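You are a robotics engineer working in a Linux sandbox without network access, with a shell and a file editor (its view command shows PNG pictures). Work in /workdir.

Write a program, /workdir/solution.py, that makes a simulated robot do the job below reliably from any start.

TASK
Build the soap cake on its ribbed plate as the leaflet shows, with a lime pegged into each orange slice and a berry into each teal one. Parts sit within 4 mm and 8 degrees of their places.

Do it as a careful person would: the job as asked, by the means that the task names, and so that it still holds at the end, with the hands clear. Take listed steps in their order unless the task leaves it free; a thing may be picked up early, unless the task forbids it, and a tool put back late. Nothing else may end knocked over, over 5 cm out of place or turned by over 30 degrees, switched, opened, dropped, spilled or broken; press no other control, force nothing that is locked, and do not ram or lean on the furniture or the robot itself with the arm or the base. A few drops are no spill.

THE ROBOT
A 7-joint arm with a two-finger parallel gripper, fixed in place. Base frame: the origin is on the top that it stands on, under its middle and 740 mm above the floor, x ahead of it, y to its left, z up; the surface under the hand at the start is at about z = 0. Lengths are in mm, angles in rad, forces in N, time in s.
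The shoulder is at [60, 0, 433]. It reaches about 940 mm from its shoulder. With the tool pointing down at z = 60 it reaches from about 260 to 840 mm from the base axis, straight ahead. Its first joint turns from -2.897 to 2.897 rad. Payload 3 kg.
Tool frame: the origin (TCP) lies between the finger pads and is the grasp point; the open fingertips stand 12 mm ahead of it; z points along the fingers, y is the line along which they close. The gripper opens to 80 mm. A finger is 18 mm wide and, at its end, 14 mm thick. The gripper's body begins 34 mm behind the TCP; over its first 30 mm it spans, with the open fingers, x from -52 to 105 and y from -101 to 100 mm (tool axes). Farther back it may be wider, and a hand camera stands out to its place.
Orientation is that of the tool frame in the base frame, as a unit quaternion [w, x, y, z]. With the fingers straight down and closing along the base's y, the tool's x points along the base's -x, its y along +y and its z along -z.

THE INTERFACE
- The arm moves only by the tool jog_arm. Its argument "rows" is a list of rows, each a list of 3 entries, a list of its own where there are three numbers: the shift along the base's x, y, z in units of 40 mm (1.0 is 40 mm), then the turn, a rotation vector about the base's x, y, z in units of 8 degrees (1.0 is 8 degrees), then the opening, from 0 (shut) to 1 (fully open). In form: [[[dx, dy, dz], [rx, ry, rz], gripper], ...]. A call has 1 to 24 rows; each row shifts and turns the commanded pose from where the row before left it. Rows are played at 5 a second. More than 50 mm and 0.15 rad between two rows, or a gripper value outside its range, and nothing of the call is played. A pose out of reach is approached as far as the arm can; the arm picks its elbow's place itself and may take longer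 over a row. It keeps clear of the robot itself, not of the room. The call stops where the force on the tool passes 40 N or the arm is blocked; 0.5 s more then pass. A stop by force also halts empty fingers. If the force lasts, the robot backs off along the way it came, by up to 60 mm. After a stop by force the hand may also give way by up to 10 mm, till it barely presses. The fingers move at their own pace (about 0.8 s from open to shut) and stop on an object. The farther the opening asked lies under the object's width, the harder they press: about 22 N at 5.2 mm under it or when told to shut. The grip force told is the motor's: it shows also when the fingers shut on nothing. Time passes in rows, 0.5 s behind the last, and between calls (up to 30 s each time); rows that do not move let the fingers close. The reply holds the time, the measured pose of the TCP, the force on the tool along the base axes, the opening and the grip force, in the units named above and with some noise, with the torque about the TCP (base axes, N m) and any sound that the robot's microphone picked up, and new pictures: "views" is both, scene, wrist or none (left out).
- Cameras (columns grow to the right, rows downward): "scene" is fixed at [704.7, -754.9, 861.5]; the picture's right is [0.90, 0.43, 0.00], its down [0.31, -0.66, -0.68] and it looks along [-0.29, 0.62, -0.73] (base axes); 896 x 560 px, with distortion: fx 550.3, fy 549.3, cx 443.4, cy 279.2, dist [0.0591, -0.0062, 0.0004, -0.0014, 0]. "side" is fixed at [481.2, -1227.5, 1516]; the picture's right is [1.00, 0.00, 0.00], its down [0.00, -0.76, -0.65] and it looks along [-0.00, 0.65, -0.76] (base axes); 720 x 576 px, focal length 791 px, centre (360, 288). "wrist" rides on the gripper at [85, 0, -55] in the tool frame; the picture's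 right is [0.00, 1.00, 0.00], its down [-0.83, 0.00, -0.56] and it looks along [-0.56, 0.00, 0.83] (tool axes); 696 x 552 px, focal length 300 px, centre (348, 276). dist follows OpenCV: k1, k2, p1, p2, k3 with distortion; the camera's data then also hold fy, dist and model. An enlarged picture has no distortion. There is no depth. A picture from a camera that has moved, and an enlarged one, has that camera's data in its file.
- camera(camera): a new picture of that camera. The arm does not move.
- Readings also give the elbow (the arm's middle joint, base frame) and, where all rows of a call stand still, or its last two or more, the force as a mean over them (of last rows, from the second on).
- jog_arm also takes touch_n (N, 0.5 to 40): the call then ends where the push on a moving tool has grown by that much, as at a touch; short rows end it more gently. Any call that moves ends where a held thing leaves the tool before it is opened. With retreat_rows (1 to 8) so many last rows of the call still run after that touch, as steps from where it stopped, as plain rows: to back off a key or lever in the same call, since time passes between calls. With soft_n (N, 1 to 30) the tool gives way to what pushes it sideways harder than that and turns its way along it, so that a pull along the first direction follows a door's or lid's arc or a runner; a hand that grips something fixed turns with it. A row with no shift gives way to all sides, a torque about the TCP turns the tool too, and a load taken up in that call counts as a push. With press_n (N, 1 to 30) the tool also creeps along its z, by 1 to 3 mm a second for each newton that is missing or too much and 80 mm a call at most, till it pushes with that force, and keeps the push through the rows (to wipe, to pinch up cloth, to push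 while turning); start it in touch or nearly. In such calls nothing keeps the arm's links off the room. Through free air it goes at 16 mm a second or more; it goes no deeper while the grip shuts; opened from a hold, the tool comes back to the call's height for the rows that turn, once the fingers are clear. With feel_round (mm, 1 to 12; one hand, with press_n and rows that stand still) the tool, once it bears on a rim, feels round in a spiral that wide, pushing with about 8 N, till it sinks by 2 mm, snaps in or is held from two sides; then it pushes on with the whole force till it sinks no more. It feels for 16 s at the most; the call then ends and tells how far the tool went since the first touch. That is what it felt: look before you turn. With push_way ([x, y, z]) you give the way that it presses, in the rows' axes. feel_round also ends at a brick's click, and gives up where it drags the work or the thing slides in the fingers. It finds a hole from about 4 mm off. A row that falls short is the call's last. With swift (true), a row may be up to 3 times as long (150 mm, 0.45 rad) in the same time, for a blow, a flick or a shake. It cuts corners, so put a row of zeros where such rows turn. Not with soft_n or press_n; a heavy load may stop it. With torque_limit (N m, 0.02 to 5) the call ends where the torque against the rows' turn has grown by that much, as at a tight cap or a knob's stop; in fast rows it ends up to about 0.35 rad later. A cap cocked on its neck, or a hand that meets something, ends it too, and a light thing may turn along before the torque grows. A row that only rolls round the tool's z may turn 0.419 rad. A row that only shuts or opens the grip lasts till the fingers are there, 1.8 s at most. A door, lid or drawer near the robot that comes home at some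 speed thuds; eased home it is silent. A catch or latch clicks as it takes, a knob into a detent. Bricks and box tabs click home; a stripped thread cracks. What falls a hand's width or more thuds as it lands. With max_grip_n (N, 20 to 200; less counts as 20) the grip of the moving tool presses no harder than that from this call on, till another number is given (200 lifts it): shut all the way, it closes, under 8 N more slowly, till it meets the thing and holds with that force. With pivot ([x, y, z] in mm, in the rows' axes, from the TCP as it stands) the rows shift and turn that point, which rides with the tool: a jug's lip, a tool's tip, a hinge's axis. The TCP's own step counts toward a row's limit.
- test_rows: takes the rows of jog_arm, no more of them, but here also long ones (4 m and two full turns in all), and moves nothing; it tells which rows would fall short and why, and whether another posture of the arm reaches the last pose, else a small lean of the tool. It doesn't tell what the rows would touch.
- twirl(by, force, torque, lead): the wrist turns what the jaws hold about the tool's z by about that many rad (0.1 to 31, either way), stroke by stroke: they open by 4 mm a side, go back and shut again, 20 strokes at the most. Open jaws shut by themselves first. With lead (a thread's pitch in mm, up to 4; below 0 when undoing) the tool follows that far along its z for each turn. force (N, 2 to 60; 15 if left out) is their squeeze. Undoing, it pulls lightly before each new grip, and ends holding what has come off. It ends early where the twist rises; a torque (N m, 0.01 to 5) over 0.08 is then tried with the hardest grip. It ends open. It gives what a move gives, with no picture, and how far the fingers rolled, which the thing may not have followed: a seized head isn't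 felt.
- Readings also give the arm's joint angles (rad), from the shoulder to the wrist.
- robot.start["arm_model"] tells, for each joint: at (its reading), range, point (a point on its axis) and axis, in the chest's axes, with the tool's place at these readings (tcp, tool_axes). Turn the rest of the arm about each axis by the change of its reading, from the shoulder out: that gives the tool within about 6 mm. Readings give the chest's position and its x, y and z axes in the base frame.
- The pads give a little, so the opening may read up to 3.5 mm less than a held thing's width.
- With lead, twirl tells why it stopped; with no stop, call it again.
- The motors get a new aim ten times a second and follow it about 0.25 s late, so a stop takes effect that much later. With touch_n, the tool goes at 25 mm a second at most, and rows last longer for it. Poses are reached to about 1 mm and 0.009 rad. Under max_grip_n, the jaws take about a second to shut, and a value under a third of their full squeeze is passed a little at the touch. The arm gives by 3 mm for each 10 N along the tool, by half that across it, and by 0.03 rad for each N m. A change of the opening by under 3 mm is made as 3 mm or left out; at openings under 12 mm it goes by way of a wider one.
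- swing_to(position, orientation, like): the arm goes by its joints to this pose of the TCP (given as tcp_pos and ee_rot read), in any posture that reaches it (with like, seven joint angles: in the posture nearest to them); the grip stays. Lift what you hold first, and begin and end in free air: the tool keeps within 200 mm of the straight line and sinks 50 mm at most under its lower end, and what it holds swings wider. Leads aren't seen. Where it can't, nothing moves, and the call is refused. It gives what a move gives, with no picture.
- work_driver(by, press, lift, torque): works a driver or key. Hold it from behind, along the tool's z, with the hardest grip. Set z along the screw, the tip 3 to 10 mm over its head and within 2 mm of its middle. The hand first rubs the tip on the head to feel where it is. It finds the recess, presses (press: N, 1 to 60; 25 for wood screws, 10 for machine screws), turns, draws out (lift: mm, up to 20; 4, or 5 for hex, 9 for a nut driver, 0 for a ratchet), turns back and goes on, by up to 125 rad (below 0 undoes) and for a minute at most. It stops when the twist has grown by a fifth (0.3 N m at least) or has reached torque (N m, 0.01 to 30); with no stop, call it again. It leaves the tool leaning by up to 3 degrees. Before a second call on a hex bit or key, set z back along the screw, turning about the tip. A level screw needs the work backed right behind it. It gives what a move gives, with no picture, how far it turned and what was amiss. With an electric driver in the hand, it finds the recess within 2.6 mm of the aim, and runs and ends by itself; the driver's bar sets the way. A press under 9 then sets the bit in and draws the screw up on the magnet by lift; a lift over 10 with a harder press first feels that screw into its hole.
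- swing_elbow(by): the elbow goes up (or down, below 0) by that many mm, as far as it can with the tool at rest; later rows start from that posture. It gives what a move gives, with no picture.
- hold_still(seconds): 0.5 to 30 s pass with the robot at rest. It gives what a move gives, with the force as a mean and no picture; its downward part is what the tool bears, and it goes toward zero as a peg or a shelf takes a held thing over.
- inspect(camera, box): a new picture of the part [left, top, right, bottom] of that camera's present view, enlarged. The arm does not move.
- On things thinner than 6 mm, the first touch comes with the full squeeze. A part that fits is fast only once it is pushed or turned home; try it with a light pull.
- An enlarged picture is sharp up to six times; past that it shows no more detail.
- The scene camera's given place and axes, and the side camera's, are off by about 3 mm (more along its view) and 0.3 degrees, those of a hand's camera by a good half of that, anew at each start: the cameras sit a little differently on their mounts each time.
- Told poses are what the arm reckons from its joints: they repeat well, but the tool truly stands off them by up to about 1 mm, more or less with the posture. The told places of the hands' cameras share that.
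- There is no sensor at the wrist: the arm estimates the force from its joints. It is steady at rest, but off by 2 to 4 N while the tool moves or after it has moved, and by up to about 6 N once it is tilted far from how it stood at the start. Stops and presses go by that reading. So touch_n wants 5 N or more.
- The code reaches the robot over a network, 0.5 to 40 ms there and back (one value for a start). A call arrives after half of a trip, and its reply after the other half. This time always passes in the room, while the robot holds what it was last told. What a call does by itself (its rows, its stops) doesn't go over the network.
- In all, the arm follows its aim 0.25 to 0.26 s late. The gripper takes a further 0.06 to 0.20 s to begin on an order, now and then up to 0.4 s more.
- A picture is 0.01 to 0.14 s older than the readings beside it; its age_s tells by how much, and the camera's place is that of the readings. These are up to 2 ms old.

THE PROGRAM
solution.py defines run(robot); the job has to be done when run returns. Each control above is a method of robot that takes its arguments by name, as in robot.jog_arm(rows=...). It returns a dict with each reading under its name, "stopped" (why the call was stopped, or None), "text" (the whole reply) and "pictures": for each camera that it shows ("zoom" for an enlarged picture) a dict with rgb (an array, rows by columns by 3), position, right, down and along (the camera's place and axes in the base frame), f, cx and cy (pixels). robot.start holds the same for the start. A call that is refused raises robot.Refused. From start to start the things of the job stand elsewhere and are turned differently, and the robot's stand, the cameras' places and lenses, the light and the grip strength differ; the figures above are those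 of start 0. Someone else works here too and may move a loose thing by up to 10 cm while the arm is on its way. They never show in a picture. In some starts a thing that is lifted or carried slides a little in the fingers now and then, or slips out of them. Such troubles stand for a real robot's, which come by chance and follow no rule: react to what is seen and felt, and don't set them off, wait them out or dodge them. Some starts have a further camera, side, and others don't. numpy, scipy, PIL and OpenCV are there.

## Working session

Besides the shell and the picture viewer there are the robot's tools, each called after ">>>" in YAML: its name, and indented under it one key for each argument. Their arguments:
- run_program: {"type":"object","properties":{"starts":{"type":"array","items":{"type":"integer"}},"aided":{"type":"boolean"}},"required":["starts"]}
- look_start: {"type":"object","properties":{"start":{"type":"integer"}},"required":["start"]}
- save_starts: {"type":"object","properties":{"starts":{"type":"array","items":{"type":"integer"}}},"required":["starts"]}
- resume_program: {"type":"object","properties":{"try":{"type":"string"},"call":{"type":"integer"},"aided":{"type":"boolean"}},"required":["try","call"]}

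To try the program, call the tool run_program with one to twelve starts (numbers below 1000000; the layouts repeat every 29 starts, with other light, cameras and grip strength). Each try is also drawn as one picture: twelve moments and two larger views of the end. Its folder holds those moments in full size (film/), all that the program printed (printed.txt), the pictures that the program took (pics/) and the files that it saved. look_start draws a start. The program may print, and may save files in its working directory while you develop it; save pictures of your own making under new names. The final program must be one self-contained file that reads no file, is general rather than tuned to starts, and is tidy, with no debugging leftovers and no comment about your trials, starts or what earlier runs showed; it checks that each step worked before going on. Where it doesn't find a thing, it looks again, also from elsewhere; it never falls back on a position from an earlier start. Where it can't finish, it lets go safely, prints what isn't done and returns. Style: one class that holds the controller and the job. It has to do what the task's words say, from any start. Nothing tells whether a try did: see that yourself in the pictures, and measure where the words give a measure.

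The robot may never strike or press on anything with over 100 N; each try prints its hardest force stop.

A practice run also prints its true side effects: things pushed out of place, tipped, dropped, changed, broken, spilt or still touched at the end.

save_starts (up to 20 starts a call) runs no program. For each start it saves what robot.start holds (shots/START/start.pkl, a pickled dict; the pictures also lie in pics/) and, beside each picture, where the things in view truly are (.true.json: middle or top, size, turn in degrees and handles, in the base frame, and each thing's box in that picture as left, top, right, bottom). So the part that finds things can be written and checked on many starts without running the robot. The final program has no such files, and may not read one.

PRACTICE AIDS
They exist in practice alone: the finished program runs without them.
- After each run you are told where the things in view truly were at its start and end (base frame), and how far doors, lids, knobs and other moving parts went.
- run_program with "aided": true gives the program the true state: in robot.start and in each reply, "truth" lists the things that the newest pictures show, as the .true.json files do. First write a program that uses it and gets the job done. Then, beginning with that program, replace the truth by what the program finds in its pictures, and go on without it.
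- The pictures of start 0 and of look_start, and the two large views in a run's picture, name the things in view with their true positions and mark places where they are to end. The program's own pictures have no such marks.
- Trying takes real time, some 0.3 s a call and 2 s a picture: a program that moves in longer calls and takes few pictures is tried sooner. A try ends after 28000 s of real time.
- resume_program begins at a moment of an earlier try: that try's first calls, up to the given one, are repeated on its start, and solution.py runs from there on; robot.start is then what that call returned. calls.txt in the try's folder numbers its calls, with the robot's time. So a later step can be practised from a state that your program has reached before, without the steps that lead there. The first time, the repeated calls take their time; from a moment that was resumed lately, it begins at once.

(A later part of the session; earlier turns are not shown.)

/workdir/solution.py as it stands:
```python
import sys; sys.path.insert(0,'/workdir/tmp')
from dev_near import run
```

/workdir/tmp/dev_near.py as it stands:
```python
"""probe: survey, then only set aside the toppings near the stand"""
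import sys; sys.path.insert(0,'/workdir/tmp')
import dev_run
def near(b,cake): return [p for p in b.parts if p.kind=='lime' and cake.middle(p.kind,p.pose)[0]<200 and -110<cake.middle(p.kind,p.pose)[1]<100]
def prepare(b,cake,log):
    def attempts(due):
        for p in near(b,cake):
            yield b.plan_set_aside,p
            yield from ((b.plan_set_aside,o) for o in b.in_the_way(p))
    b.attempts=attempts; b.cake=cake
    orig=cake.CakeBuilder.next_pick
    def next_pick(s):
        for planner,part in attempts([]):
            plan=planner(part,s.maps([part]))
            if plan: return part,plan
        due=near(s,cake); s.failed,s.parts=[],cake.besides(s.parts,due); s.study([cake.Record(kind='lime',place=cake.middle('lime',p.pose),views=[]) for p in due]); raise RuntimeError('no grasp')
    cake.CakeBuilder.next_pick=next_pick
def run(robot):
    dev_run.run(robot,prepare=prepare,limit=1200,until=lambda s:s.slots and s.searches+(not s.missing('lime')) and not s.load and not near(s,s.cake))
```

```bash
cd /workdir/tmp && export OMP_NUM_THREADS=1 OPENBLAS_NUM_THREADS=1; (timeout 560 python sim.py 0 1 3 4 5 6 7 8 9 10 11 12 13 > sim_a.txt 2>&1 &) ; timeout 560 python sim.py 14 15 16 17 18 19 20 22 23 25 26 27 28 > sim_b.txt 2>&1; sleep 5; cat sim_a.txt sim_b.txt
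```

```text
0 moves 18 left 0 26 s
   orange [838 332  24] t17 c7.2 w54/80 [lean 45 cam 43 sl 12] -> cake t0 [lean 56 cam 56] up 0.0 1s
   lime [175  11  16] t0 c10.6 w19/45 [lean 55 cam 55] -> cake t0 [lean 55 cam 55] up 0.0 6s
   lime [173 -66  26] t0 c6.5 w45/59 [lean 41 cam 39 sl 11] -> [570 282] t0 [lean 41 cam 39 sl 11] up 1.5 15s
   berry [200  78   9] t91 c4.8 w21/47 [lean 31 cam 31] -> [619 226] t65 [lean 17 cam 9 sl 14] up 1.3 14s
1 moves 20 left 0 59 s
   orange [878 204  29] t0 c5.5 w54/80 [lean 38 cam 38] -> cake t0 [lean 38 cam 38] up 0.0 0s
   teal [709  86  30] t0 c0.6 w54/80 [lean 0 cam 0] -> [666 138] t0 [lean 0 cam 0] up 0.0 14s
3 moves 19 left 0 44 s
   lime [224 -71  16] t97 c4.2 w32/58 [lean 34 cam 34] -> [ 350 -284] t94 [lean 41 cam 41 sl -1] up 0.0 21s
   lime [ 361 -273   17] t94 c6.8 w46/72 [lean 7 cam -6] -> cake t10 [lean 78 cam 78] up 3.6 1s
4 moves 20 left 0 49 s
   teal [766 448  29] t0 c6.9 w59/80 [lean 30 cam 30] -> cake t0 [lean 30 cam 30] up 7.6 2s
   missing lime
5 moves 18 left 0 25 s
   teal [558 -63  29] t0 c0.6 w54/80 [lean 0 cam -0] -> [560 276] t0 [lean 0 cam 0] up 0.0 14s
   lime [207  -4  14] t126 c12.8 w31/57 [lean 15 cam -3 sl 15] -> [570 302] t94 [lean 35 cam -35 sl 2] up 1.3 19s
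   lime [570 286  17] t94 c6.2 w46/72 [lean 12 cam -11] -> cake t5 [lean 78 cam 77] up 3.6 1s
6 moves 21 left 0 85 s
   berry [ 371 -372   18] t90 c1.6 w20/28 [lean 0 cam 0] -> [ 411 -216] t90 [lean 0 cam 0] up 0.0 1s
   teal [221  85  28] t0 c9.1 w59/80 [lean 41 cam 41] -> cake t0 [lean 41 cam 41] up 8.0 4s
   berry [ 428 -216   19] t90 c5.5 w20/30 [lean 23 cam 23] -> cake t0 [lean 68 cam -68] up 2.9 1s
7 moves 19 left 0 35 s
   orange [837 333  26] t11 c6.5 w54/80 [lean 34 cam 34 sl 3] -> cake t0 [lean 45 cam 45] up 0.0 0s
   lime [ 444 -207   25] t0 c7.7 w17/25 [lean 42 cam 42] -> cake t0 [lean 42 cam 43] up 0.0 1s
   lime [ 192 -126   25] t0 c7.4 w17/27 [lean 45 cam 45] -> cake t0 [lean 45 cam 45] up 0.0 2s
   lime [187  11  15] t0 c8.7 w19/45 [lean 53 cam 53] -> cake t5 [lean 48 cam 48] up 0.0 4s
8 moves 19 left 0 30 s
   teal [698 465  27] t15 c10.0 w59/80 [lean 28 cam 27 sl -5] -> cake t0 [lean 41 cam 41] up 8.0 3s
9 moves 18 left 0 32 s
   teal [805 360  26] t15 c6.1 w53/79 [lean 27 cam 27 sl -1] -> cake t0 [lean 41 cam 41] up 0.0 1s
   cream [ 265 -228   24] t124 c8.8 w32/42 [lean 64 cam 64] -> cake t5 [lean 55 cam -55] up 4.8 2s
10 moves 18 left 0 28 s
   lime [451 -63  16] t98 c3.0 w32/42 [lean 4 cam -0 sl 4] -> [575 314] t98 [lean 4 cam -0 sl 4] up 0.0 1s
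   lime [586 302  17] t94 c6.1 w46/72 [lean 12 cam -11] -> cake t5 [lean 78 cam 77] up 3.6 1s
   lime [228  24  16] t0 c5.7 w13/39 [lean 15 cam -15] -> cake t0 [lean 15 cam -15] up 0.0 1s
11 moves 20 left 0 30 s
   berry [403 -26  26] t0 c0.3 w20/34 [lean 8 cam 8] -> [590 306] t0 [lean 8 cam 8] up 0.0 3s
   lime [438 -50  17] t93 c1.6 w32/46 [lean 2 cam 0 sl 2] -> [ 323 -285] t93 [lean 2 cam 0 sl 2] up 0.6 1s
   teal [805 361  25] t15 c12.8 w61/80 [lean 35 cam 33 sl 9] -> cake t0 [lean 45 cam 45] up 5.7 2s
   lime [ 315 -299   17] t94 c6.2 w46/72 [lean 12 cam -11] -> cake t5 [lean 78 cam 77] up 3.6 1s
   lime [224   5  25] t0 c5.6 w13/39 [lean 13 cam -13] -> cake t0 [lean 12 cam -12] up 0.0 1s
   lime [179 -38  25] t0 c13.4 w45/71 [lean 25 cam -25] -> cake t5 [lean 20 cam -20] up 2.9 3s
   berry [ 174 -158   19] t90 c4.6 w21/47 [lean 22 cam 22] -> [654 175] t65 [lean 14 cam 2 sl 14] up 1.1 20s
12 moves 23 left 0 63 s
   lime [438 -37  16] t95 c3.5 w46/52 [lean 0 cam 0] -> [624 152] t95 [lean 0 cam 0] up 0.0 2s
   lime [640 156  17] t94 c6.2 w46/72 [lean 12 cam -11] -> cake t5 [lean 78 cam 78] up 3.6 1s
   lime [180   6  16] t0 c7.4 w12/38 [lean 20 cam -20] -> cake t0 [lean 20 cam -20] up 0.0 2s
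13 moves 20 left 0 32 s
14 moves 18 left 0 27 s
   berry [464 -22  19] t90 c3.8 w21/31 [lean 8 cam 8] -> [544 281] t90 [lean 8 cam 8] up 0.0 1s
   core [855 319  33] t13 c5.3 w54/80 [lean 33 cam 33 sl 4] -> cake t0 [lean 45 cam 45] up 0.0 0s
15 moves 19 left 0 26 s
   lime [194 -40  25] t0 c4.9 w46/60 [lean 23 cam -23] -> cake t5 [lean 17 cam -18] up 3.6 7s
16 moves 19 left 0 36 s
   lime [345  76  17] t93 c3.6 w32/40 [lean 5 cam 5] -> [219 493] t93 [lean 5 cam 5] up 0.0 2s
   teal [ 85 537  20] t0 c9.2 w53/79 [lean 19 cam 19] -> cake t0 [lean 19 cam 19] up 0.0 4s
   lime [203 490  17] t94 c6.1 w46/72 [lean 12 cam -11] -> cake t5 [lean 78 cam 77] up 3.6 2s
   berry [ 354 -162   26] t0 c0.8 w20/46 [lean 7 cam 7] -> cake t0 [lean 8 cam 7] up 0.4 11s
17 moves 20 left 0 54 s
   teal [786 401  24] t13 c5.7 w53/79 [lean 29 cam 29 sl 5] -> cake t0 [lean 41 cam 41] up 0.0 2s
   lime [ 455 -159   17] t94 c1.9 w46/60 [lean 3 cam -3] -> [560 276] t94 [lean 4 cam -3] up 0.0 20s
   lime [571 287  17] t94 c6.2 w46/72 [lean 12 cam -11] -> cake t5 [lean 78 cam 77] up 3.6 1s
   lime [ 157 -125   26] t0 c4.9 w46/72 [lean 35 cam 35] -> cake t5 [lean 30 cam 30] up 5.3 5s
18 moves 21 left 0 53 s
   lime [471 -77  17] t93 c3.9 w32/38 [lean 0 cam 0] -> [586 325] t93 [lean 0 cam 0] up 0.0 1s
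   lime [600 317  17] t94 c6.2 w46/72 [lean 12 cam -11] -> cake t5 [lean 78 cam 77] up 3.6 1s
19 moves 20 left 0 29 s
   teal [683 480  26] t15 c8.7 w59/80 [lean 27 cam 26 sl 3] -> cake t0 [lean 41 cam 41] up 8.0 3s
   teal [705  79  29] t0 c0.6 w54/80 [lean 0 cam -0] -> [630 236] t0 [lean 0 cam 0] up 0.0 14s
   lime [235   6  25] t0 c5.4 w13/39 [lean 15 cam -15] -> cake t0 [lean 15 cam -15] up 0.0 1s
20 moves 19 left 0 46 s
   lime [357  26  16] t93 c4.1 w31/39 [lean 6 cam 6 sl -1] -> [ 310 -307] t93 [lean 6 cam 6 sl -1] up 0.0 1s
   orange [880 241  30] t0 c5.7 w54/80 [lean 34 cam 34] -> cake t0 [lean 34 cam 34] up 0.0 0s
   teal [732 441  26] t21 c5.0 w53/79 [lean 23 cam 21 sl 8] -> cake t0 [lean 41 cam 41] up 0.0 1s
   lime [215   6  13] t123 c7.8 w31/41 [lean 30 cam 25 sl -15] -> [571 298] t94 [lean 55 cam 55 sl -2] up 1.5 22s
   lime [571 282  17] t94 c6.1 w46/72 [lean 12 cam -11] -> cake t5 [lean 78 cam 77] up 3.6 1s
   lime [ 326 -308   17] t94 c6.3 w46/72 [lean 12 cam -11] -> cake t5 [lean 78 cam 77] up 3.6 1s
22 moves 22 left 0 55 s
   lime [439  27  17] t95 c2.9 w32/42 [lean 2 cam -1 sl 1] -> [563 302] t95 [lean 2 cam -1 sl 1] up 0.0 1s
   core [855 318  38] t0 c3.6 w54/80 [lean 38 cam 38] -> [ 361 -268] t0 [lean 38 cam 38] up 0.0 2s
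   orange [812 398  29] t0 c6.6 w54/80 [lean 37 cam 37] -> cake t0 [lean 38 cam 38] up 0.0 1s
   teal [822 166  29] t0 c7.5 w59/80 [lean 22 cam 22] -> cake t0 [lean 22 cam 22] up 7.3 3s
   lime [576 292  17] t94 c1.2 w32/58 [lean 2 cam 1 sl -2] -> [ 372 -257] t94 [lean 2 cam 1 sl -2] up 0.0 19s
   lime [ 361 -268   17] t94 c6.2 w46/72 [lean 12 cam -11] -> cake t5 [lean 78 cam 77] up 3.6 1s
23 moves 22 left 0 49 s
   berry [-145 -382   26] t0 c0.6 w20/46 [lean 0 cam -0] -> cake t0 [lean 0 cam 0] up 0.0 16s
   berry [-300 -188   25] t0 c0.5 w20/46 [lean 0 cam -0] -> cake t0 [lean 0 cam 0] up 0.0 22s
   berry [ -42 -280   26] t0 c0.8 w20/46 [lean 7 cam 7] -> cake t0 [lean 8 cam 7] up 0.0 13s
25 moves 18 left 0 81 s
   teal [695 472  25] t15 c12.6 w62/80 [lean 28 cam 26 sl 10] -> cake t0 [lean 38 cam 38] up 7.3 4s
   core [865 305  34] t14 c6.5 w54/80 [lean 39 cam 39 sl 4] -> cake t0 [lean 53 cam 53] up 0.0 0s
   lime [173 -12  16] t0 c5.1 w13/23 [lean 60 cam 60] -> cake t0 [lean 60 cam 60] up 0.0 1s
26 moves 18 left 0 31 s
```

```bash
cd /workdir && cat tmp/wrap_run.py && cp tmp/wrap_run.py solution.py && rm -rf src_025 && cp -r src src_025 && df -h /workdir | tail -1; pgrep -a python
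```

```text
import sys; sys.path.insert(0,'/workdir/tmp')
from dev_run import run
/dev/vda        252G   11G   71G  14% /
```

>>> run_program:
  starts: [88,95,99,103,104,109,112,97,107,92,96,113]

```text
start 88: the program ran to its end; ended at 1166 s after 824 calls; force stops 0; side effects: none; picture: runs/025_start88/film.png
truly, at the start (base frame, mm): lemongrass soap slice middle [553.0, 213.0, 29.0], turned -68.0 degrees; pegged soap lime middle [175.0, 11.0, 16.0], turned -42.0 degrees; mint soap slice middle [444.0, 281.0, 23.0], turned -107.0 degrees; soap berry middle [201.0, 78.0, 9.0], turned -30.0 degrees; lemongrass soap slice middle [865.0, 212.0, 29.0], turned 43.0 degrees; pegged soap lime middle [173.0, -67.0, 25.0], turned -178.0 degrees; mint soap slice middle [577.0, 405.0, 24.0], turned -98.0 degrees; soap berry middle [409.0, -30.0, 26.0], turned -124.0 degrees; lemongrass soap slice middle [838.0, 332.0, 25.0], turned 155.0 degrees; pegged soap lime middle [483.0, -93.0, 25.0], turned -171.0 degrees; mint soap slice middle [664.0, 134.0, 29.0], turned -123.0 degrees; soap berry middle [368.0, -258.0, 26.0], turned -160.0 degrees; lemongrass soap slice middle [627.0, -15.0, 29.0], turned -45.0 degrees; pegged soap lime middle [533.0, -51.0, 25.0], turned -126.0 degrees; mint soap slice middle [738.0, 176.0, 29.0], turned -128.0 degrees; soap berry middle [496.0, -145.0, 26.0], turned 52.0 degrees
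truly, at the end (base frame, mm): lemongrass soap slice middle [425.0, 47.0, 45.0], turned -136.0 degrees; pegged soap lime middle [425.0, 128.0, 69.0], turned 46.0 degrees; mint soap slice middle [522.0, 87.0, 45.0], turned 0.0 degrees; soap berry middle [524.0, 86.0, 70.0], turned 34.0 degrees; lemongrass soap slice middle [505.0, 46.0, 45.0], turned -45.0 degrees; pegged soap lime middle [507.0, 44.0, 69.0], turned -134.0 degrees; mint soap slice middle [465.0, 30.0, 45.0], turned -90.0 degrees; soap berry middle [467.0, 146.0, 70.0], turned 103.0 degrees; lemongrass soap slice middle [427.0, 126.0, 45.0], turned 135.0 degrees; pegged soap lime middle [423.0, 45.0, 69.0], turned -45.0 degrees; mint soap slice middle [466.0, 143.0, 45.0], turned 89.0 degrees; soap berry middle [464.0, 27.0, 70.0], turned -156.0 degrees; lemongrass soap slice middle [505.0, 125.0, 45.0], turned 45.0 degrees; pegged soap lime middle [507.0, 126.0, 69.0], turned -45.0 degrees; mint soap slice middle [409.0, 87.0, 45.0], turned 180.0 degrees; soap berry middle [406.0, 87.0, 70.0], turned 80.0 degrees
2385s 5 setbacks; The cake is complete.

start 95: the program ran to its end; ended at 958 s after 699 calls; force stops 0; side effects: none; picture: runs/025_start95/film.png
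truly, at the start (base frame, mm): lemongrass soap slice middle [432.0, 251.0, 25.0], turned -45.0 degrees; pegged soap lime middle [187.0, 11.0, 16.0], turned 140.0 degrees; mint soap slice middle [767.0, 398.0, 26.0], turned 141.0 degrees; soap berry middle [233.0, -155.0, 26.0], turned 115.0 degrees; lemongrass soap slice middle [836.0, 332.0, 26.0], turned 9.0 degrees; pegged soap lime middle [192.0, -125.0, 25.0], turned -46.0 degrees; mint soap slice middle [625.0, 346.0, 29.0], turned 48.0 degrees; soap berry middle [600.0, 48.0, 26.0], turned -142.0 degrees; lemongrass soap slice middle [730.0, 309.0, 29.0], turned 135.0 degrees; pegged soap lime middle [502.0, -122.0, 25.0], turned -153.0 degrees; mint soap slice middle [602.0, 157.0, 29.0], turned -70.0 degrees; soap berry middle [375.0, -213.0, 26.0], turned -92.0 degrees; lemongrass soap slice middle [563.0, -24.0, 29.0], turned 175.0 degrees; pegged soap lime middle [443.0, -207.0, 25.0], turned -24.0 degrees; mint soap slice middle [667.0, 246.0, 29.0], turned 135.0 degrees; soap berry middle [412.0, -166.0, 26.0], turned 79.0 degrees
truly, at the end (base frame, mm): lemongrass soap slice middle [426.0, 48.0, 45.0], turned -135.0 degrees; pegged soap lime middle [425.0, 46.0, 69.0], turned -44.0 degrees; mint soap slice middle [521.0, 85.0, 45.0], turned 0.0 degrees; soap berry middle [465.0, 27.0, 70.0], turned 166.0 degrees; lemongrass soap slice middle [425.0, 125.0, 45.0], turned 135.0 degrees; pegged soap lime middle [424.0, 127.0, 69.0], turned 44.0 degrees; mint soap slice middle [464.0, 143.0, 45.0], turned 90.0 degrees; soap berry middle [406.0, 86.0, 70.0], turned 166.0 degrees; lemongrass soap slice middle [504.0, 126.0, 45.0], turned 45.0 degrees; pegged soap lime middle [507.0, 128.0, 69.0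], turned -45.0 degrees; mint soap slice middle [409.0, 86.0, 45.0], turned -179.0 degrees; soap berry middle [524.0, 86.0, 70.0], turned -46.0 degrees; lemongrass soap slice middle [505.0, 47.0, 45.0], turned -45.0 degrees; pegged soap lime middle [507.0, 46.0, 69.0], turned 44.0 degrees; mint soap slice middle [466.0, 31.0, 45.0], turned -90.0 degrees; soap berry middle [464.0, 146.0, 70.0], turned 175.0 degrees
1994s 1 setbacks; The cake is complete.

start 99: the program ran to its end; ended at 1643 s after 1077 calls; force stops 0; side effects: none; picture: runs/025_start99/film.png
truly, at the start (base frame, mm): lemongrass soap slice middle [568.0, 190.0, 29.0], turned 117.0 degrees; pegged soap lime middle [179.0, -38.0, 25.0], turned 162.0 degrees; mint soap slice middle [347.0, 247.0, 20.0], turned 132.0 degrees; soap berry middle [174.0, -157.0, 18.0], turned -47.0 degrees; lemongrass soap slice middle [732.0, 181.0, 29.0], turned 135.0 degrees; pegged soap lime middle [224.0, 5.0, 25.0], turned 106.0 degrees; mint soap slice middle [426.0, 322.0, 20.0], turned -25.0 degrees; soap berry middle [403.0, -26.0, 26.0], turned 90.0 degrees; lemongrass soap slice middle [663.0, 225.0, 29.0], turned 35.0 degrees; pegged soap lime middle [379.0, -141.0, 29.0], turned 74.0 degrees; mint soap slice middle [662.0, 103.0, 29.0], turned 49.0 degrees; soap berry middle [250.0, -204.0, 26.0], turned -64.0 degrees; lemongrass soap slice middle [600.0, 2.0, 29.0], turned 70.0 degrees; pegged soap lime middle [438.0, -49.0, 16.0], turned -154.0 degrees; mint soap slice middle [805.0, 360.0, 26.0], turned 59.0 degrees; soap berry middle [507.0, -67.0, 26.0], turned -103.0 degrees
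truly, at the end (base frame, mm): lemongrass soap slice middle [505.0, 48.0, 45.0], turned -45.0 degrees; pegged soap lime middle [114.0, -37.0, 7.0], turned -41.0 degrees; mint soap slice middle [522.0, 86.0, 45.0], turned 0.0 degrees; soap berry middle [174.0, -157.0, 18.0], turned -47.0 degrees; lemongrass soap slice middle [426.0, 126.0, 45.0], turned 135.0 degrees; pegged soap lime middle [507.0, 46.0, 69.0], turned -135.0 degrees; mint soap slice middle [466.0, 30.0, 45.0], turned -91.0 degrees; soap berry middle [314.0, -299.0, 26.0], turned -2.0 degrees; lemongrass soap slice middle [505.0, 127.0, 45.0], turned 46.0 degrees; pegged soap lime middle [425.0, 46.0, 69.0], turned 134.0 degrees; mint soap slice middle [465.0, 142.0, 45.0], turned 90.0 degrees; soap berry middle [250.0, -204.0, 26.0], turned -64.0 degrees; lemongrass soap slice middle [427.0, 48.0, 45.0], turned -135.0 degrees; pegged soap lime middle [507.0, 129.0, 69.0], turned -45.0 degrees; mint soap slice middle [409.0, 86.0, 45.0], turned -180.0 degrees; soap berry middle [507.0, -67.0, 26.0], turned -103.0 degrees
2784s 23 setbacks; Not done: lime, berry, berry, berry, berry, cream

start 103: the program ran to its end; ended at 999 s after 721 calls; force stops 0; side effects: none; picture: runs/025_start103/film.png
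truly, at the start (base frame, mm): lemongrass soap slice middle [549.0, 394.0, 20.0], turned 15.0 degrees; pegged soap lime middle [395.0, 205.0, 16.0], turned 177.0 degrees; mint soap slice middle [460.0, 329.0, 20.0], turned -30.0 degrees; soap berry middle [279.0, 63.0, 26.0], turned 102.0 degrees; lemongrass soap slice middle [750.0, 153.0, 29.0], turned 127.0 degrees; pegged soap lime middle [194.0, -40.0, 25.0], turned -20.0 degrees; mint soap slice middle [706.0, 467.0, 26.0], turned -30.0 degrees; soap berry middle [527.0, -79.0, 26.0], turned -144.0 degrees; lemongrass soap slice middle [733.0, 287.0, 29.0], turned 124.0 degrees; pegged soap lime middle [327.0, -88.0, 29.0], turned -135.0 degrees; mint soap slice middle [662.0, 94.0, 29.0], turned -150.0 degrees; soap berry middle [303.0, -224.0, 26.0], turned -55.0 degrees; lemongrass soap slice middle [594.0, 204.0, 29.0], turned 55.0 degrees; pegged soap lime middle [595.0, 6.0, 25.0], turned 167.0 degrees; mint soap slice middle [667.0, 246.0, 29.0], turned 135.0 degrees; soap berry middle [435.0, -195.0, 26.0], turned -123.0 degrees
truly, at the end (base frame, mm): lemongrass soap slice middle [506.0, 47.0, 45.0], turned -45.0 degrees; pegged soap lime middle [424.0, 46.0, 69.0], turned 135.0 degrees; mint soap slice middle [521.0, 87.0, 45.0], turned 0.0 degrees; soap berry middle [465.0, 28.0, 70.0], turned 15.0 degrees; lemongrass soap slice middle [505.0, 126.0, 45.0], turned 45.0 degrees; pegged soap lime middle [424.0, 128.0, 69.0], turned 45.0 degrees; mint soap slice middle [409.0, 86.0, 45.0], turned 180.0 degrees; soap berry middle [523.0, 87.0, 70.0], turned -109.0 degrees; lemongrass soap slice middle [426.0, 126.0, 45.0], turned 135.0 degrees; pegged soap lime middle [508.0, 45.0, 69.0],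 turned -135.0 degrees; mint soap slice middle [465.0, 30.0, 45.0], turned -90.0 degrees; soap berry middle [465.0, 145.0, 70.0], turned 21.0 degrees; lemongrass soap slice middle [425.0, 47.0, 45.0], turned -135.0 degrees; pegged soap lime middle [507.0, 129.0, 69.0], turned 135.0 degrees; mint soap slice middle [465.0, 142.0, 45.0], turned 90.0 degrees; soap berry middle [405.0, 87.0, 70.0], turned -71.0 degrees
2094s 1 setbacks; The cake is complete.

start 104: the program ran to its end; ended at 1353 s after 936 calls; force stops 0; side effects: none; picture: runs/025_start104/film.png
truly, at the start (base frame, mm): lemongrass soap slice middle [168.0, 364.0, 29.0], turned 23.0 degrees; pegged soap lime middle [179.0, -117.0, 25.0], turned 37.0 degrees; mint soap slice middle [84.0, 537.0, 20.0], turned -138.0 degrees; soap berry middle [235.0, 64.0, 26.0], turned 116.0 degrees; lemongrass soap slice middle [389.0, 445.0, 29.0], turned -180.0 degrees; pegged soap lime middle [284.0, -149.0, 25.0], turned -83.0 degrees; mint soap slice middle [277.0, 563.0, 29.0], turned -126.0 degrees; soap berry middle [410.0, 284.0, 26.0], turned -85.0 degrees; lemongrass soap slice middle [488.0, 448.0, 29.0], turned -172.0 degrees; pegged soap lime middle [345.0, 77.0, 16.0], turned 1.0 degrees; mint soap slice middle [437.0, 361.0, 29.0], turned -150.0 degrees; soap berry middle [354.0, -162.0, 26.0], turned 89.0 degrees; lemongrass soap slice middle [297.0, 355.0, 29.0], turned -180.0 degrees; pegged soap lime middle [452.0, 112.0, 25.0], turned -99.0 degrees; mint soap slice middle [306.0, 462.0, 29.0], turned 140.0 degrees; soap berry middle [423.0, 204.0, 26.0], turned 119.0 degrees
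truly, at the end (base frame, mm): lemongrass soap slice middle [212.0, 190.0, 45.0], turned -180.0 degrees; pegged soap lime middle [209.0, 190.0, 69.0], turned 90.0 degrees; mint soap slice middle [228.0, 150.0, 45.0], turned -135.0 degrees; soap berry middle [251.0, 142.0, 74.0], turned 16.0 degrees; lemongrass soap slice middle [324.0, 190.0, 45.0], turned 0.0 degrees; pegged soap lime middle [267.0, 249.0, 69.0], turned 1.0 degrees; mint soap slice middle [307.0, 230.0, 45.0], turned 45.0 degrees; soap berry middle [309.0, 231.0, 70.0], turned -36.0 degrees; lemongrass soap slice middle [268.0, 246.0, 45.0], turned 90.0 degrees; pegged soap lime middle [268.0, 130.0, 69.0], turned 0.0 degrees; mint soap slice middle [227.0, 230.0, 45.0], turned 135.0 degrees; soap berry middle [225.0, 231.0, 70.0], turned 99.0 degrees; lemongrass soap slice middle [268.0, 133.0, 45.0], turned -89.0 degrees; pegged soap lime middle [327.0, 190.0, 69.0], turned -90.0 degrees; mint soap slice middle [307.0, 150.0, 45.0], turned -45.0 degrees; soap berry middle [308.0, 148.0, 70.0], turned 104.0 degrees
2537s 7 setbacks; CUT

start 109: the program did not end by itself; ended at 580 s after 476 calls; force stops 0; side effects: none; picture: runs/025_start109/film.png
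truly, at the start (base frame, mm): lemongrass soap slice middle [551.0, 233.0, 29.0], turned -42.0 degrees; pegged soap lime middle [356.0, 26.0, 16.0], turned -39.0 degrees; mint soap slice middle [732.0, 439.0, 25.0], turned -79.0 degrees; soap berry middle [199.0, -127.0, 26.0], turned 128.0 degrees; lemongrass soap slice middle [880.0, 240.0, 29.0], turned 152.0 degrees; pegged soap lime middle [214.0, 6.0, 14.0], turned -44.0 degrees; mint soap slice middle [605.0, 413.0, 27.0], turned -168.0 degrees; soap berry middle [486.0, -152.0, 26.0], turned 69.0 degrees; lemongrass soap slice middle [802.0, 154.0, 29.0], turned -44.0 degrees; pegged soap lime middle [327.0, -88.0, 29.0], turned -135.0 degrees; mint soap slice middle [697.0, 125.0, 29.0], turned 172.0 degrees; soap berry middle [378.0, -208.0, 26.0], turned -78.0 degrees; lemongrass soap slice middle [648.0, 219.0, 29.0], turned 49.0 degrees; pegged soap lime middle [430.0, -59.0, 25.0], turned 24.0 degrees; mint soap slice middle [718.0, 271.0, 29.0], turned 149.0 degrees; soap berry middle [505.0, -93.0, 26.0], turned -98.0 degrees
truly, at the end (base frame, mm): lemongrass soap slice middle [426.0, 47.0, 45.0], turned -135.0 degrees; pegged soap lime middle [326.0, -309.0, 16.0], turned 124.0 degrees; mint soap slice middle [465.0, 30.0, 45.0], turned -90.0 degrees; soap berry middle [199.0, -127.0, 26.0], turned 128.0 degrees; lemongrass soap slice middle [504.0, 47.0, 45.0], turned -45.0 degrees; pegged soap lime middle [214.0, 5.0, 14.0], turned -40.0 degrees; mint soap slice middle [464.0, 143.0, 45.0], turned 91.0 degrees; soap berry middle [486.0, -152.0, 26.0], turned 69.0 degrees; lemongrass soap slice middle [425.0, 126.0, 45.0], turned 135.0 degrees; pegged soap lime middle [327.0, -88.0,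 29.0], turned -135.0 degrees; mint soap slice middle [522.0, 87.0, 45.0], turned 0.0 degrees; soap berry middle [378.0, -208.0, 26.0], turned -78.0 degrees; lemongrass soap slice middle [504.0, 127.0, 45.0], turned 45.0 degrees; pegged soap lime middle [430.0, -59.0, 25.0], turned 24.0 degrees; mint soap slice middle [409.0, 86.0, 45.0], turned -180.0 degrees; soap berry middle [505.0, -93.0, 26.0], turned -98.0 degrees

start 112: the program ran to its end; ended at 975 s after 698 calls; force stops 0; side effects: none; picture: runs/025_start112/film.png
truly, at the start (base frame, mm): lemongrass soap slice middle [310.0, -485.0, 24.0], turned -42.0 degrees; pegged soap lime middle [-6.0, -187.0, 16.0], turned 150.0 degrees; mint soap slice middle [244.0, -644.0, 29.0], turned 57.0 degrees; soap berry middle [-42.0, -280.0, 26.0], turned -16.0 degrees; lemongrass soap slice middle [224.0, -815.0, 25.0], turned 138.0 degrees; pegged soap lime middle [93.0, -255.0, 16.0], turned 33.0 degrees; mint soap slice middle [447.0, -476.0, 20.0], turned -110.0 degrees; soap berry middle [-45.0, -587.0, 26.0], turned -8.0 degrees; lemongrass soap slice middle [100.0, -778.0, 29.0], turned 20.0 degrees; pegged soap lime middle [-125.0, -506.0, 25.0], turned -168.0 degrees; mint soap slice middle [47.0, -597.0, 29.0], turned 45.0 degrees; soap berry middle [-300.0, -188.0, 26.0], turned -104.0 degrees; lemongrass soap slice middle [111.0, -544.0, 29.0], turned -37.0 degrees; pegged soap lime middle [-247.0, -354.0, 25.0], turned -135.0 degrees; mint soap slice middle [175.0, -596.0, 29.0], turned 45.0 degrees; soap berry middle [-146.0, -382.0, 26.0], turned -10.0 degrees
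truly, at the end (base frame, mm): lemongrass soap slice middle [55.0, -434.0, 45.0], turned -44.0 degrees; pegged soap lime middle [-25.0, -354.0, 69.0], turned -135.0 degrees; mint soap slice middle [15.0, -451.0, 45.0], turned -89.0 degrees; soap berry middle [-44.0, -396.0, 70.0], turned -151.0 degrees; lemongrass soap slice middle [-24.0, -434.0, 45.0], turned -135.0 degrees; pegged soap lime middle [57.0, -437.0, 69.0], turned 45.0 degrees; mint soap slice middle [16.0, -339.0, 45.0], turned 90.0 degrees; soap berry middle [16.0, -336.0, 70.0], turned 25.0 degrees; lemongrass soap slice middle [-24.0, -356.0, 45.0], turned 135.0 degrees; pegged soap lime middle [-26.0, -436.0, 69.0], turned -45.0 degrees; mint soap slice middle [-41.0, -395.0, 45.0], turned -180.0 degrees; soap berry middle [16.0, -454.0, 70.0], turned -56.0 degrees; lemongrass soap slice middle [55.0, -355.0, 45.0], turned 45.0 degrees; pegged soap lime middle [57.0, -354.0, 69.0], turned -45.0 degrees; mint soap slice middle [72.0, -393.0, 45.0], turned 0.0 degrees; soap berry middle [75.0, -394.0, 70.0], turned 50.0 degrees
1993s 1 setbacks; The cake is complete.

start 97: the program ran to its end; ended at 981 s after 713 calls; force stops 0; side effects: none; picture: runs/025_start97/film.png
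truly, at the start (base frame, mm): lemongrass soap slice middle [556.0, 241.0, 29.0], turned 46.0 degrees; pegged soap lime middle [302.0, 118.0, 16.0], turned -150.0 degrees; mint soap slice middle [517.0, 342.0, 23.0], turned -147.0 degrees; soap berry middle [188.0, -52.0, 26.0], turned 7.0 degrees; lemongrass soap slice middle [834.0, 142.0, 29.0], turned 135.0 degrees; pegged soap lime middle [217.0, -159.0, 25.0], turned 114.0 degrees; mint soap slice middle [715.0, 432.0, 29.0], turned -178.0 degrees; soap berry middle [541.0, -117.0, 26.0], turned -13.0 degrees; lemongrass soap slice middle [789.0, 202.0, 29.0], turned 35.0 degrees; pegged soap lime middle [523.0, -42.0, 25.0], turned 48.0 degrees; mint soap slice middle [643.0, 41.0, 29.0], turned -85.0 degrees; soap berry middle [378.0, -267.0, 26.0], turned 33.0 degrees; lemongrass soap slice middle [603.0, 182.0, 29.0], turned 135.0 degrees; pegged soap lime middle [422.0, -50.0, 25.0], turned 37.0 degrees; mint soap slice middle [805.0, 361.0, 26.0], turned 140.0 degrees; soap berry middle [606.0, -19.0, 26.0], turned 132.0 degrees
truly, at the end (base frame, mm): lemongrass soap slice middle [505.0, 127.0, 45.0], turned 46.0 degrees; pegged soap lime middle [507.0, 45.0, 69.0], turned 45.0 degrees; mint soap slice middle [466.0, 142.0, 45.0], turned 91.0 degrees; soap berry middle [466.0, 145.0, 70.0], turned 133.0 degrees; lemongrass soap slice middle [505.0, 47.0, 45.0], turned -45.0 degrees; pegged soap lime middle [423.0, 129.0, 69.0], turned -135.0 degrees; mint soap slice middle [465.0, 30.0, 45.0], turned -90.0 degrees; soap berry middle [465.0, 28.0, 70.0], turned 77.0 degrees; lemongrass soap slice middle [426.0, 48.0, 45.0], turned -135.0 degrees; pegged soap lime middle [508.0, 128.0, 69.0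], turned 134.0 degrees; mint soap slice middle [521.0, 86.0, 45.0], turned 0.0 degrees; soap berry middle [407.0, 87.0, 70.0], turned 76.0 degrees; lemongrass soap slice middle [425.0, 126.0, 45.0], turned 135.0 degrees; pegged soap lime middle [424.0, 46.0, 69.0], turned 135.0 degrees; mint soap slice middle [409.0, 87.0, 45.0], turned -180.0 degrees; soap berry middle [523.0, 86.0, 70.0], turned 146.0 degrees
2004s 1 setbacks; The cake is complete.

start 107: the program ran to its end; ended at 931 s after 694 calls; force stops 0; side effects: none; picture: runs/025_start107/film.png
truly, at the start (base frame, mm): lemongrass soap slice middle [312.0, 223.0, 20.0], turned -100.0 degrees; pegged soap lime middle [235.0, 6.0, 25.0], turned -101.0 degrees; mint soap slice middle [585.0, 334.0, 29.0], turned -141.0 degrees; soap berry middle [287.0, 90.0, 17.0], turned -178.0 degrees; lemongrass soap slice middle [805.0, 158.0, 29.0], turned 75.0 degrees; pegged soap lime middle [161.0, -130.0, 25.0], turned -131.0 degrees; mint soap slice middle [683.0, 480.0, 26.0], turned 31.0 degrees; soap berry middle [550.0, -99.0, 26.0], turned -28.0 degrees; lemongrass soap slice middle [887.0, 211.0, 29.0], turned 170.0 degrees; pegged soap lime middle [327.0, -88.0, 29.0], turned -135.0 degrees; mint soap slice middle [705.0, 79.0, 29.0], turned -67.0 degrees; soap berry middle [256.0, -174.0, 26.0], turned 33.0 degrees; lemongrass soap slice middle [586.0, 201.0, 29.0], turned -33.0 degrees; pegged soap lime middle [494.0, -85.0, 25.0], turned -146.0 degrees; mint soap slice middle [667.0, 246.0, 29.0], turned 135.0 degrees; soap berry middle [635.0, -23.0, 26.0], turned -33.0 degrees
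truly, at the end (base frame, mm): lemongrass soap slice middle [425.0, 126.0, 45.0], turned 135.0 degrees; pegged soap lime middle [507.0, 46.0, 69.0], turned 44.0 degrees; mint soap slice middle [465.0, 31.0, 45.0], turned -90.0 degrees; soap berry middle [465.0, 144.0, 70.0], turned 140.0 degrees; lemongrass soap slice middle [505.0, 47.0, 45.0], turned -45.0 degrees; pegged soap lime middle [425.0, 128.0, 69.0], turned -135.0 degrees; mint soap slice middle [409.0, 85.0, 45.0], turned -180.0 degrees; soap berry middle [465.0, 29.0, 70.0], turned 38.0 degrees; lemongrass soap slice middle [505.0, 126.0, 45.0], turned 45.0 degrees; pegged soap lime middle [424.0, 45.0, 69.0], turned -44.0 degrees; mint soap slice middle [521.0, 87.0, 45.0], turned 0.0 degrees; soap berry middle [523.0, 87.0, 70.0], turned 10.0 degrees; lemongrass soap slice middle [426.0, 47.0, 45.0], turned -135.0 degrees; pegged soap lime middle [507.0, 129.0, 69.0], turned -45.0 degrees; mint soap slice middle [466.0, 142.0, 45.0], turned 90.0 degrees; soap berry middle [406.0, 86.0, 70.0], turned -1.0 degrees
1948s 1 setbacks; The cake is complete.

start 92: the program ran to its end; ended at 1004 s after 759 calls; force stops 0; side effects: none; picture: runs/025_start92/film.png
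truly, at the start (base frame, mm): lemongrass soap slice middle [474.0, 481.0, 20.0], turned -108.0 degrees; pegged soap lime middle [235.0, -86.0, 25.0], turned 26.0 degrees; mint soap slice middle [703.0, 401.0, 29.0], turned -142.0 degrees; soap berry middle [234.0, 3.0, 26.0], turned -29.0 degrees; lemongrass soap slice middle [776.0, 200.0, 29.0], turned 22.0 degrees; pegged soap lime middle [269.0, 48.0, 25.0], turned -179.0 degrees; mint soap slice middle [766.0, 448.0, 29.0], turned -127.0 degrees; soap berry middle [506.0, -58.0, 26.0], turned -89.0 degrees; lemongrass soap slice middle [823.0, 315.0, 29.0], turned 166.0 degrees; pegged soap lime middle [362.0, -52.0, 29.0], turned -135.0 degrees; mint soap slice middle [737.0, 116.0, 29.0], turned -152.0 degrees; soap berry middle [414.0, -226.0, 26.0], turned 105.0 degrees; lemongrass soap slice middle [638.0, 217.0, 29.0], turned 135.0 degrees; pegged soap lime middle [546.0, -24.0, 25.0], turned -134.0 degrees; mint soap slice middle [703.0, 292.0, 29.0], turned -41.0 degrees; soap berry middle [649.0, 22.0, 26.0], turned 51.0 degrees
truly, at the end (base frame, mm): lemongrass soap slice middle [541.0, 160.0, 45.0], turned 45.0 degrees; pegged soap lime middle [459.0, 161.0, 69.0], turned 45.0 degrees; mint soap slice middle [500.0, 65.0, 45.0], turned -91.0 degrees; soap berry middle [442.0, 121.0, 70.0], turned -12.0 degrees; lemongrass soap slice middle [460.0, 82.0, 45.0], turned -136.0 degrees; pegged soap lime middle [541.0, 80.0, 69.0], turned 46.0 degrees; mint soap slice middle [501.0, 178.0, 45.0], turned 89.0 degrees; soap berry middle [559.0, 122.0, 70.0], turned -112.0 degrees; lemongrass soap slice middle [539.0, 83.0, 45.0], turned -44.0 degrees; pegged soap lime middle [458.0, 81.0, 69.0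], turned -45.0 degrees; mint soap slice middle [557.0, 121.0, 45.0], turned 0.0 degrees; soap berry middle [500.0, 62.0, 70.0], turned 167.0 degrees; lemongrass soap slice middle [461.0, 160.0, 45.0], turned 135.0 degrees; pegged soap lime middle [543.0, 162.0, 69.0], turned -45.0 degrees; mint soap slice middle [445.0, 121.0, 45.0], turned 180.0 degrees; soap berry middle [501.0, 181.0, 70.0], turned 157.0 degrees
2024s 2 setbacks; The cake is complete.

start 96: the program ran to its end; ended at 933 s after 696 calls; force stops 0; side effects: none; picture: runs/025_start96/film.png
truly, at the start (base frame, mm): lemongrass soap slice middle [392.0, 422.0, 20.0], turned -123.0 degrees; pegged soap lime middle [342.0, 159.0, 16.0], turned -41.0 degrees; mint soap slice middle [546.0, 239.0, 29.0], turned -96.0 degrees; soap berry middle [281.0, 112.0, 17.0], turned 35.0 degrees; lemongrass soap slice middle [696.0, 209.0, 29.0], turned -66.0 degrees; pegged soap lime middle [226.0, -150.0, 25.0], turned -104.0 degrees; mint soap slice middle [697.0, 465.0, 27.0], turned 65.0 degrees; soap berry middle [454.0, -168.0, 26.0], turned 76.0 degrees; lemongrass soap slice middle [730.0, 309.0, 29.0], turned 135.0 degrees; pegged soap lime middle [527.0, -74.0, 25.0], turned 75.0 degrees; mint soap slice middle [586.0, -28.0, 29.0], turned 158.0 degrees; soap berry middle [398.0, -261.0, 26.0], turned -25.0 degrees; lemongrass soap slice middle [603.0, 182.0, 29.0], turned 135.0 degrees; pegged soap lime middle [409.0, -43.0, 25.0], turned -115.0 degrees; mint soap slice middle [828.0, 154.0, 29.0], turned 178.0 degrees; soap berry middle [469.0, -84.0, 26.0], turned 71.0 degrees
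truly, at the end (base frame, mm): lemongrass soap slice middle [426.0, 47.0, 45.0], turned -135.0 degrees; pegged soap lime middle [507.0, 44.0, 69.0], turned -135.0 degrees; mint soap slice middle [522.0, 86.0, 45.0], turned -1.0 degrees; soap berry middle [407.0, 86.0, 70.0], turned -33.0 degrees; lemongrass soap slice middle [504.0, 46.0, 45.0], turned -45.0 degrees; pegged soap lime middle [424.0, 127.0, 69.0], turned -138.0 degrees; mint soap slice middle [465.0, 30.0, 45.0], turned -90.0 degrees; soap berry middle [525.0, 86.0, 70.0], turned 81.0 degrees; lemongrass soap slice middle [426.0, 126.0, 45.0], turned 136.0 degrees; pegged soap lime middle [507.0, 128.0, 69.0], turned 135.0 degrees; mint soap slice middle [410.0, 86.0, 45.0], turned 180.0 degrees; soap berry middle [466.0, 28.0, 70.0], turned 38.0 degrees; lemongrass soap slice middle [505.0, 126.0, 45.0], turned 45.0 degrees; pegged soap lime middle [424.0, 45.0, 69.0], turned -45.0 degrees; mint soap slice middle [465.0, 143.0, 45.0], turned 89.0 degrees; soap berry middle [465.0, 144.0, 70.0], turned 87.0 degrees
1946s 1 setbacks; The cake is complete.

start 113: the program ran to its end; ended at 1001 s after 731 calls; force stops 0; side effects: none; picture: runs/025_start113/film.png
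truly, at the start (base frame, mm): lemongrass soap slice middle [515.0, 272.0, 29.0], turned 142.0 degrees; pegged soap lime middle [262.0, 80.0, 16.0], turned 44.0 degrees; mint soap slice middle [438.0, 387.0, 20.0], turned 36.0 degrees; soap berry middle [210.0, 54.0, 17.0], turned -161.0 degrees; lemongrass soap slice middle [784.0, 146.0, 29.0], turned -13.0 degrees; pegged soap lime middle [173.0, -12.0, 16.0], turned 114.0 degrees; mint soap slice middle [694.0, 472.0, 26.0], turned 53.0 degrees; soap berry middle [402.0, -27.0, 26.0], turned 142.0 degrees; lemongrass soap slice middle [749.0, 333.0, 29.0], turned -84.0 degrees; pegged soap lime middle [540.0, -78.0, 25.0], turned -164.0 degrees; mint soap slice middle [620.0, 25.0, 29.0], turned 135.0 degrees; soap berry middle [310.0, -227.0, 26.0], turned -84.0 degrees; lemongrass soap slice middle [603.0, 182.0, 29.0], turned 135.0 degrees; pegged soap lime middle [457.0, -194.0, 25.0], turned -70.0 degrees; mint soap slice middle [666.0, 246.0, 29.0], turned 135.0 degrees; soap berry middle [421.0, -167.0, 26.0], turned -154.0 degrees
truly, at the end (base frame, mm): lemongrass soap slice middle [426.0, 47.0, 45.0], turned -135.0 degrees; pegged soap lime middle [425.0, 126.0, 69.0], turned 45.0 degrees; mint soap slice middle [410.0, 87.0, 45.0], turned -180.0 degrees; soap berry middle [464.0, 28.0, 70.0], turned -25.0 degrees; lemongrass soap slice middle [504.0, 46.0, 45.0], turned -45.0 degrees; pegged soap lime middle [506.0, 43.0, 69.0], turned 44.0 degrees; mint soap slice middle [465.0, 30.0, 45.0], turned -91.0 degrees; soap berry middle [464.0, 144.0, 70.0], turned 143.0 degrees; lemongrass soap slice middle [427.0, 125.0, 45.0], turned 135.0 degrees; pegged soap lime middle [507.0, 128.0, 69.0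], turned -45.0 degrees; mint soap slice middle [465.0, 141.0, 45.0], turned 90.0 degrees; soap berry middle [408.0, 87.0, 70.0], turned 32.0 degrees; lemongrass soap slice middle [505.0, 126.0, 45.0], turned 46.0 degrees; pegged soap lime middle [425.0, 45.0, 69.0], turned 135.0 degrees; mint soap slice middle [521.0, 87.0, 45.0], turned 0.0 degrees; soap berry middle [524.0, 87.0, 70.0], turned -113.0 degrees
2048s 1 setbacks; The cake is complete.
```

```bash
cd /workdir; tail -5 runs/025_start109/log.txt | cut -c1-250; cat runs/025_start109/printed.txt | tail; dmesg 2>/dev/null | tail -5; python tmp/lg.py 025 99 -m 70 | cut -c1-200
```

```text
   580   hole measure_holes #96 [ 0.  -0.2 -0.3]
   580   hole measure_holes #97 [ 0.1 -0.2 -0.3]
   580   hole measure_holes #98 [ 0.1 -0.2 -0.3]
   580   hole measure_holes #99 [ 0.1 -0.1 -0.1]
   580   hole measure_holes #100 [-0.3  0.3  0. ]
== 025_start99
   123 rec orange [663.3 224.8 28.9] t0 h35 sup 0.45 n3 #4
   123 rec teal [425.7 321.7 19.6] t0 h-25 sup 0.58 n3 #7
   123 survey 17 plate [465.4 86.6] corr [-0.6 0.7 -1.7] gains [0.8 0.8 0.8]
   123 SEARCH [506. 46. 0.] {'orange': 1}
   172 rec orange [662.4 225.1 28.2] t0 h35 sup 0.59 n3 #19
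 172 PICK berry [403.5 -25.6 25.4] t0 h-5 cost 0.4 w20/34 [404. -25. 37.] lean 7 cam 7 sl 0 -> [ 315. -298. 9.] t0 l7 2s #20 call 155
   224 rec berry [ 314.3 -298.9 25.2] t0 h-3 sup 0.94 n3 #24
 224 PICK lime [438.4 -49.3 16.8] t92 h-138 cost 1.4 w32/58 [437. -51. 23.] lean 2 cam 2 sl 0 -> [576. 310. 17.] t92 l2 1s #25 call 190
   273 rec lime [592.1 300.9 16.7] t94 h110 sup 1.03 n3 #29
 369 PICK orange [568.3 190.5 29.1] t0 h117 cost 0.1 w53/79 [568. 191. 37.] lean 0 cam -0 sl 0 -> [505. 47. 25.] t0 l0 1s #45 call 297
   375 fit reach_for orange #46 d [-0.3 0.2 0.1] r [-0. -0. 0.1] sup 0.52
 577 PICK core [868. 211.4 37.4] t0 h-1 cost 1.8 w54/80 [865. 210. 65.] lean 30 cam 30 sl -0 -> [465. 87. 25.] t0 l30 0s #82 call 442
   606 fit check_load core #85 d [ 1.7 -0.1 1.2] r [0.4 2.3 0.3] sup 0.86
 728 PICK lime [ 379.5 -141.4 27.8] t0 h74 cost 0.0 w13/39 [ 379. -141. 45.] lean 0 cam -0 sl -0 -> [425. 46. 52.] t0 l0 1s #108 call 535
   757 descend [425. 46. 85.] lean 4 cam 3 sl 1 to -0.7 short 10.7 err [0.3 0.5] 0.2deg F [-0.8 -0.9 0.8] STOP
 767 PICK lime [224.8 5.4 24.5] t0 h105 cost 4.8 w13/39 [226. 6. 41.] lean 15 cam -15 sl -0 way [47. 13.] -> [507. 46. 52.] t0 l15 2s #115 call 564
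   773 REFUSED swing_to it found no way there; nothing moved [-0.58, 0.36, 0.49, 2.86, -0.67, 0.35, -1.51] [-1.35, 0.46, 1.04, 2.96, -1.27, 0.57, -2.44]
 818 PICK lime [178.7 -37.3 24.6] t0 h163 cost 13.6 w45/71 [188. -40. 32.] lean 25 cam -25 sl 0 -> [424. 129. 52.] t5 l20 3s #121 call 595
   842 stopped jog_arm stopped in row 3: the held thing left the tool; the commanded pose is now the measured one [-0.1, 0.5, -2.3]
   850 SEARCH [187. -40. 56.] {'lime': 1}
   885 REFUSED swing_to it found no way there; nothing moved [-2.48, 1.48, 1.88, 2.88, -0.88, 1.89, -2.28] [-2.47, 1.45, 1.57, 2.92, -1.18, 1.78, -2.29]
   892 ### Setback: a lime part slipped out of the fingers.
   892 SEARCH [ 307. -151. 0.] {'lime': 1}
   928 REFUSED swing_to it found no way there; nothing moved [-2.4, 1.49, 1.87, 2.87, -0.88, 1.87, -2.2] [-2.41, 1.44, 1.67, 2.91, -1.06, 1.77, -2.23]
   934 ### Setback: not found yet: lime.
   934 SEARCH [366. 188. 0.] {'lime': 1}
   967 REFUSED swing_to it found no way there; nothing moved [-1.79, 1.36, 2.21, 2.74, -0.59, 2.0, -2.43] [-1.78, 1.45, 1.69, 2.9, -1.1, 1.85, -2.38]
   973 REFUSED swing_to it found no way there; nothing moved [-1.89, 1.01, 1.84, 2.94, -0.91, 1.48, -2.58] [-2.3, 1.45, 1.66, 2.88, -1.05, 1.75, -2.15]
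       (x1 more)
   986 rec lime [113.7 -36.8 6.9] t93 h141 sup 0.92 n3 #123
   986 ### Setback: no grasp for any lime part.
   986 SEARCH [647. -97. 0.] {'lime': 1}
   1020 ### Setback: not found yet: lime.
   1020 SEARCH [506. 46. 0.] {'lime': 1}
   1058 REFUSED swing_to it found no way there; nothing moved [-1.82, 1.48, 1.89, 2.87, -0.92, 1.94, -2.42] [-1.82, 1.46, 1.69, 2.9, -1.11, 1.86, -2.42]
   1064 REFUSED swing_to it found no way there; nothing moved [-1.93, 1.0, 1.85, 2.94, -0.92, 1.48, -2.62] [-2.05, 1.43, 1.67, 2.87, -1.08, 1.8, -2.31]
   1070 rec lime [113.9 -36.9 7. ] t93 h143 sup 0.93 n3 #125
   1070 ### Setback: no grasp for any lime part.
   1070 SEARCH [706. 242. 0.] {'lime': 1}
   1099 ### Setback: not found yet: lime.
   1099 SEARCH [ 307. -151. 0.] {'lime': 1}
   1129 REFUSED swing_to it found no way there; nothing moved [-2.39, 1.5, 2.17, 2.74, -0.6, 2.05, -2.2] [-2.47, 1.45, 1.57, 2.92, -1.18, 1.78, -2.29]
   1136 ### Setback: not found yet: lime.
   1136 SEARCH [366. 188. 0.] {'lime': 1}
   1162 ### Setback: not found yet: lime.
   1162 SEARCH [647. -97. 0.] {'lime': 1}
   1177 ### Setback: not found yet: lime.
   1177 SEARCH [506. 46. 0.] {'lime': 1}
   1218 REFUSED swing_to it found no way there; nothing moved [-2.37, 1.49, 1.86, 2.86, -0.88, 1.87, -2.18] [-2.37, 1.44, 1.61, 2.9, -1.11, 1.75, -2.21]
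   1224 REFUSED swing_to it found no way there; nothing moved [-2.46, 0.94, 1.77, 2.95, -0.87, 1.34, -2.44] [-2.1, 1.43, 1.63, 2.9, -1.13, 1.79, -2.33]
   1230 rec lime [114.2 -36.8 7.3] t91 h122 sup 0.62 n3 #127
   1230 ### Setback: no grasp for any lime part.
   1230 SEARCH [706. 242. 0.] {'lime': 1}
   1263 ### Setback: not found yet: lime.
   1263 SEARCH [ 307. -151. 0.] {'lime': 1}
   1298 rec lime [114.4 -37.2 7.8] t92 h129 sup 0.94 n3 #129
   1298 ### Setback: no grasp for any lime part.
   1298 SEARCH [366. 188. 0.] {'lime': 1}
   1326 REFUSED swing_to it found no way there; nothing moved [-1.54, 1.0, 1.2, 2.7, -0.83, 1.47, -2.69] [-2.47, 1.45, 1.57, 2.92, -1.18, 1.78, -2.29]
   1333 ### Setback: not found yet: lime.
   1333 SEARCH [647. -97. 0.] {'lime': 1}
   1354 ### Setback: not found yet: lime.
   1354 SEARCH [506. 46. 0.] {'lime': 1}
   1382 rec lime [114.1 -36.8 7.1] t91 h121 sup 0.86 n3 #131
   1382 ### Setback: no grasp for any lime part.
   1382 SEARCH [706. 242. 0.] {'lime': 1}
   1416 ### Setback: not found yet: lime.
   1416 SEARCH [ 307. -151. 0.] {'lime': 1}
   1444 rec lime [114.4 -37.2 7.6] t92 h129 sup 0.94 n3 #133
   1444 ### Setback: no grasp for any lime part.
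... 17 more; last:    1643 ### Not done: lime, berry, berry, berry, berry, cream
```

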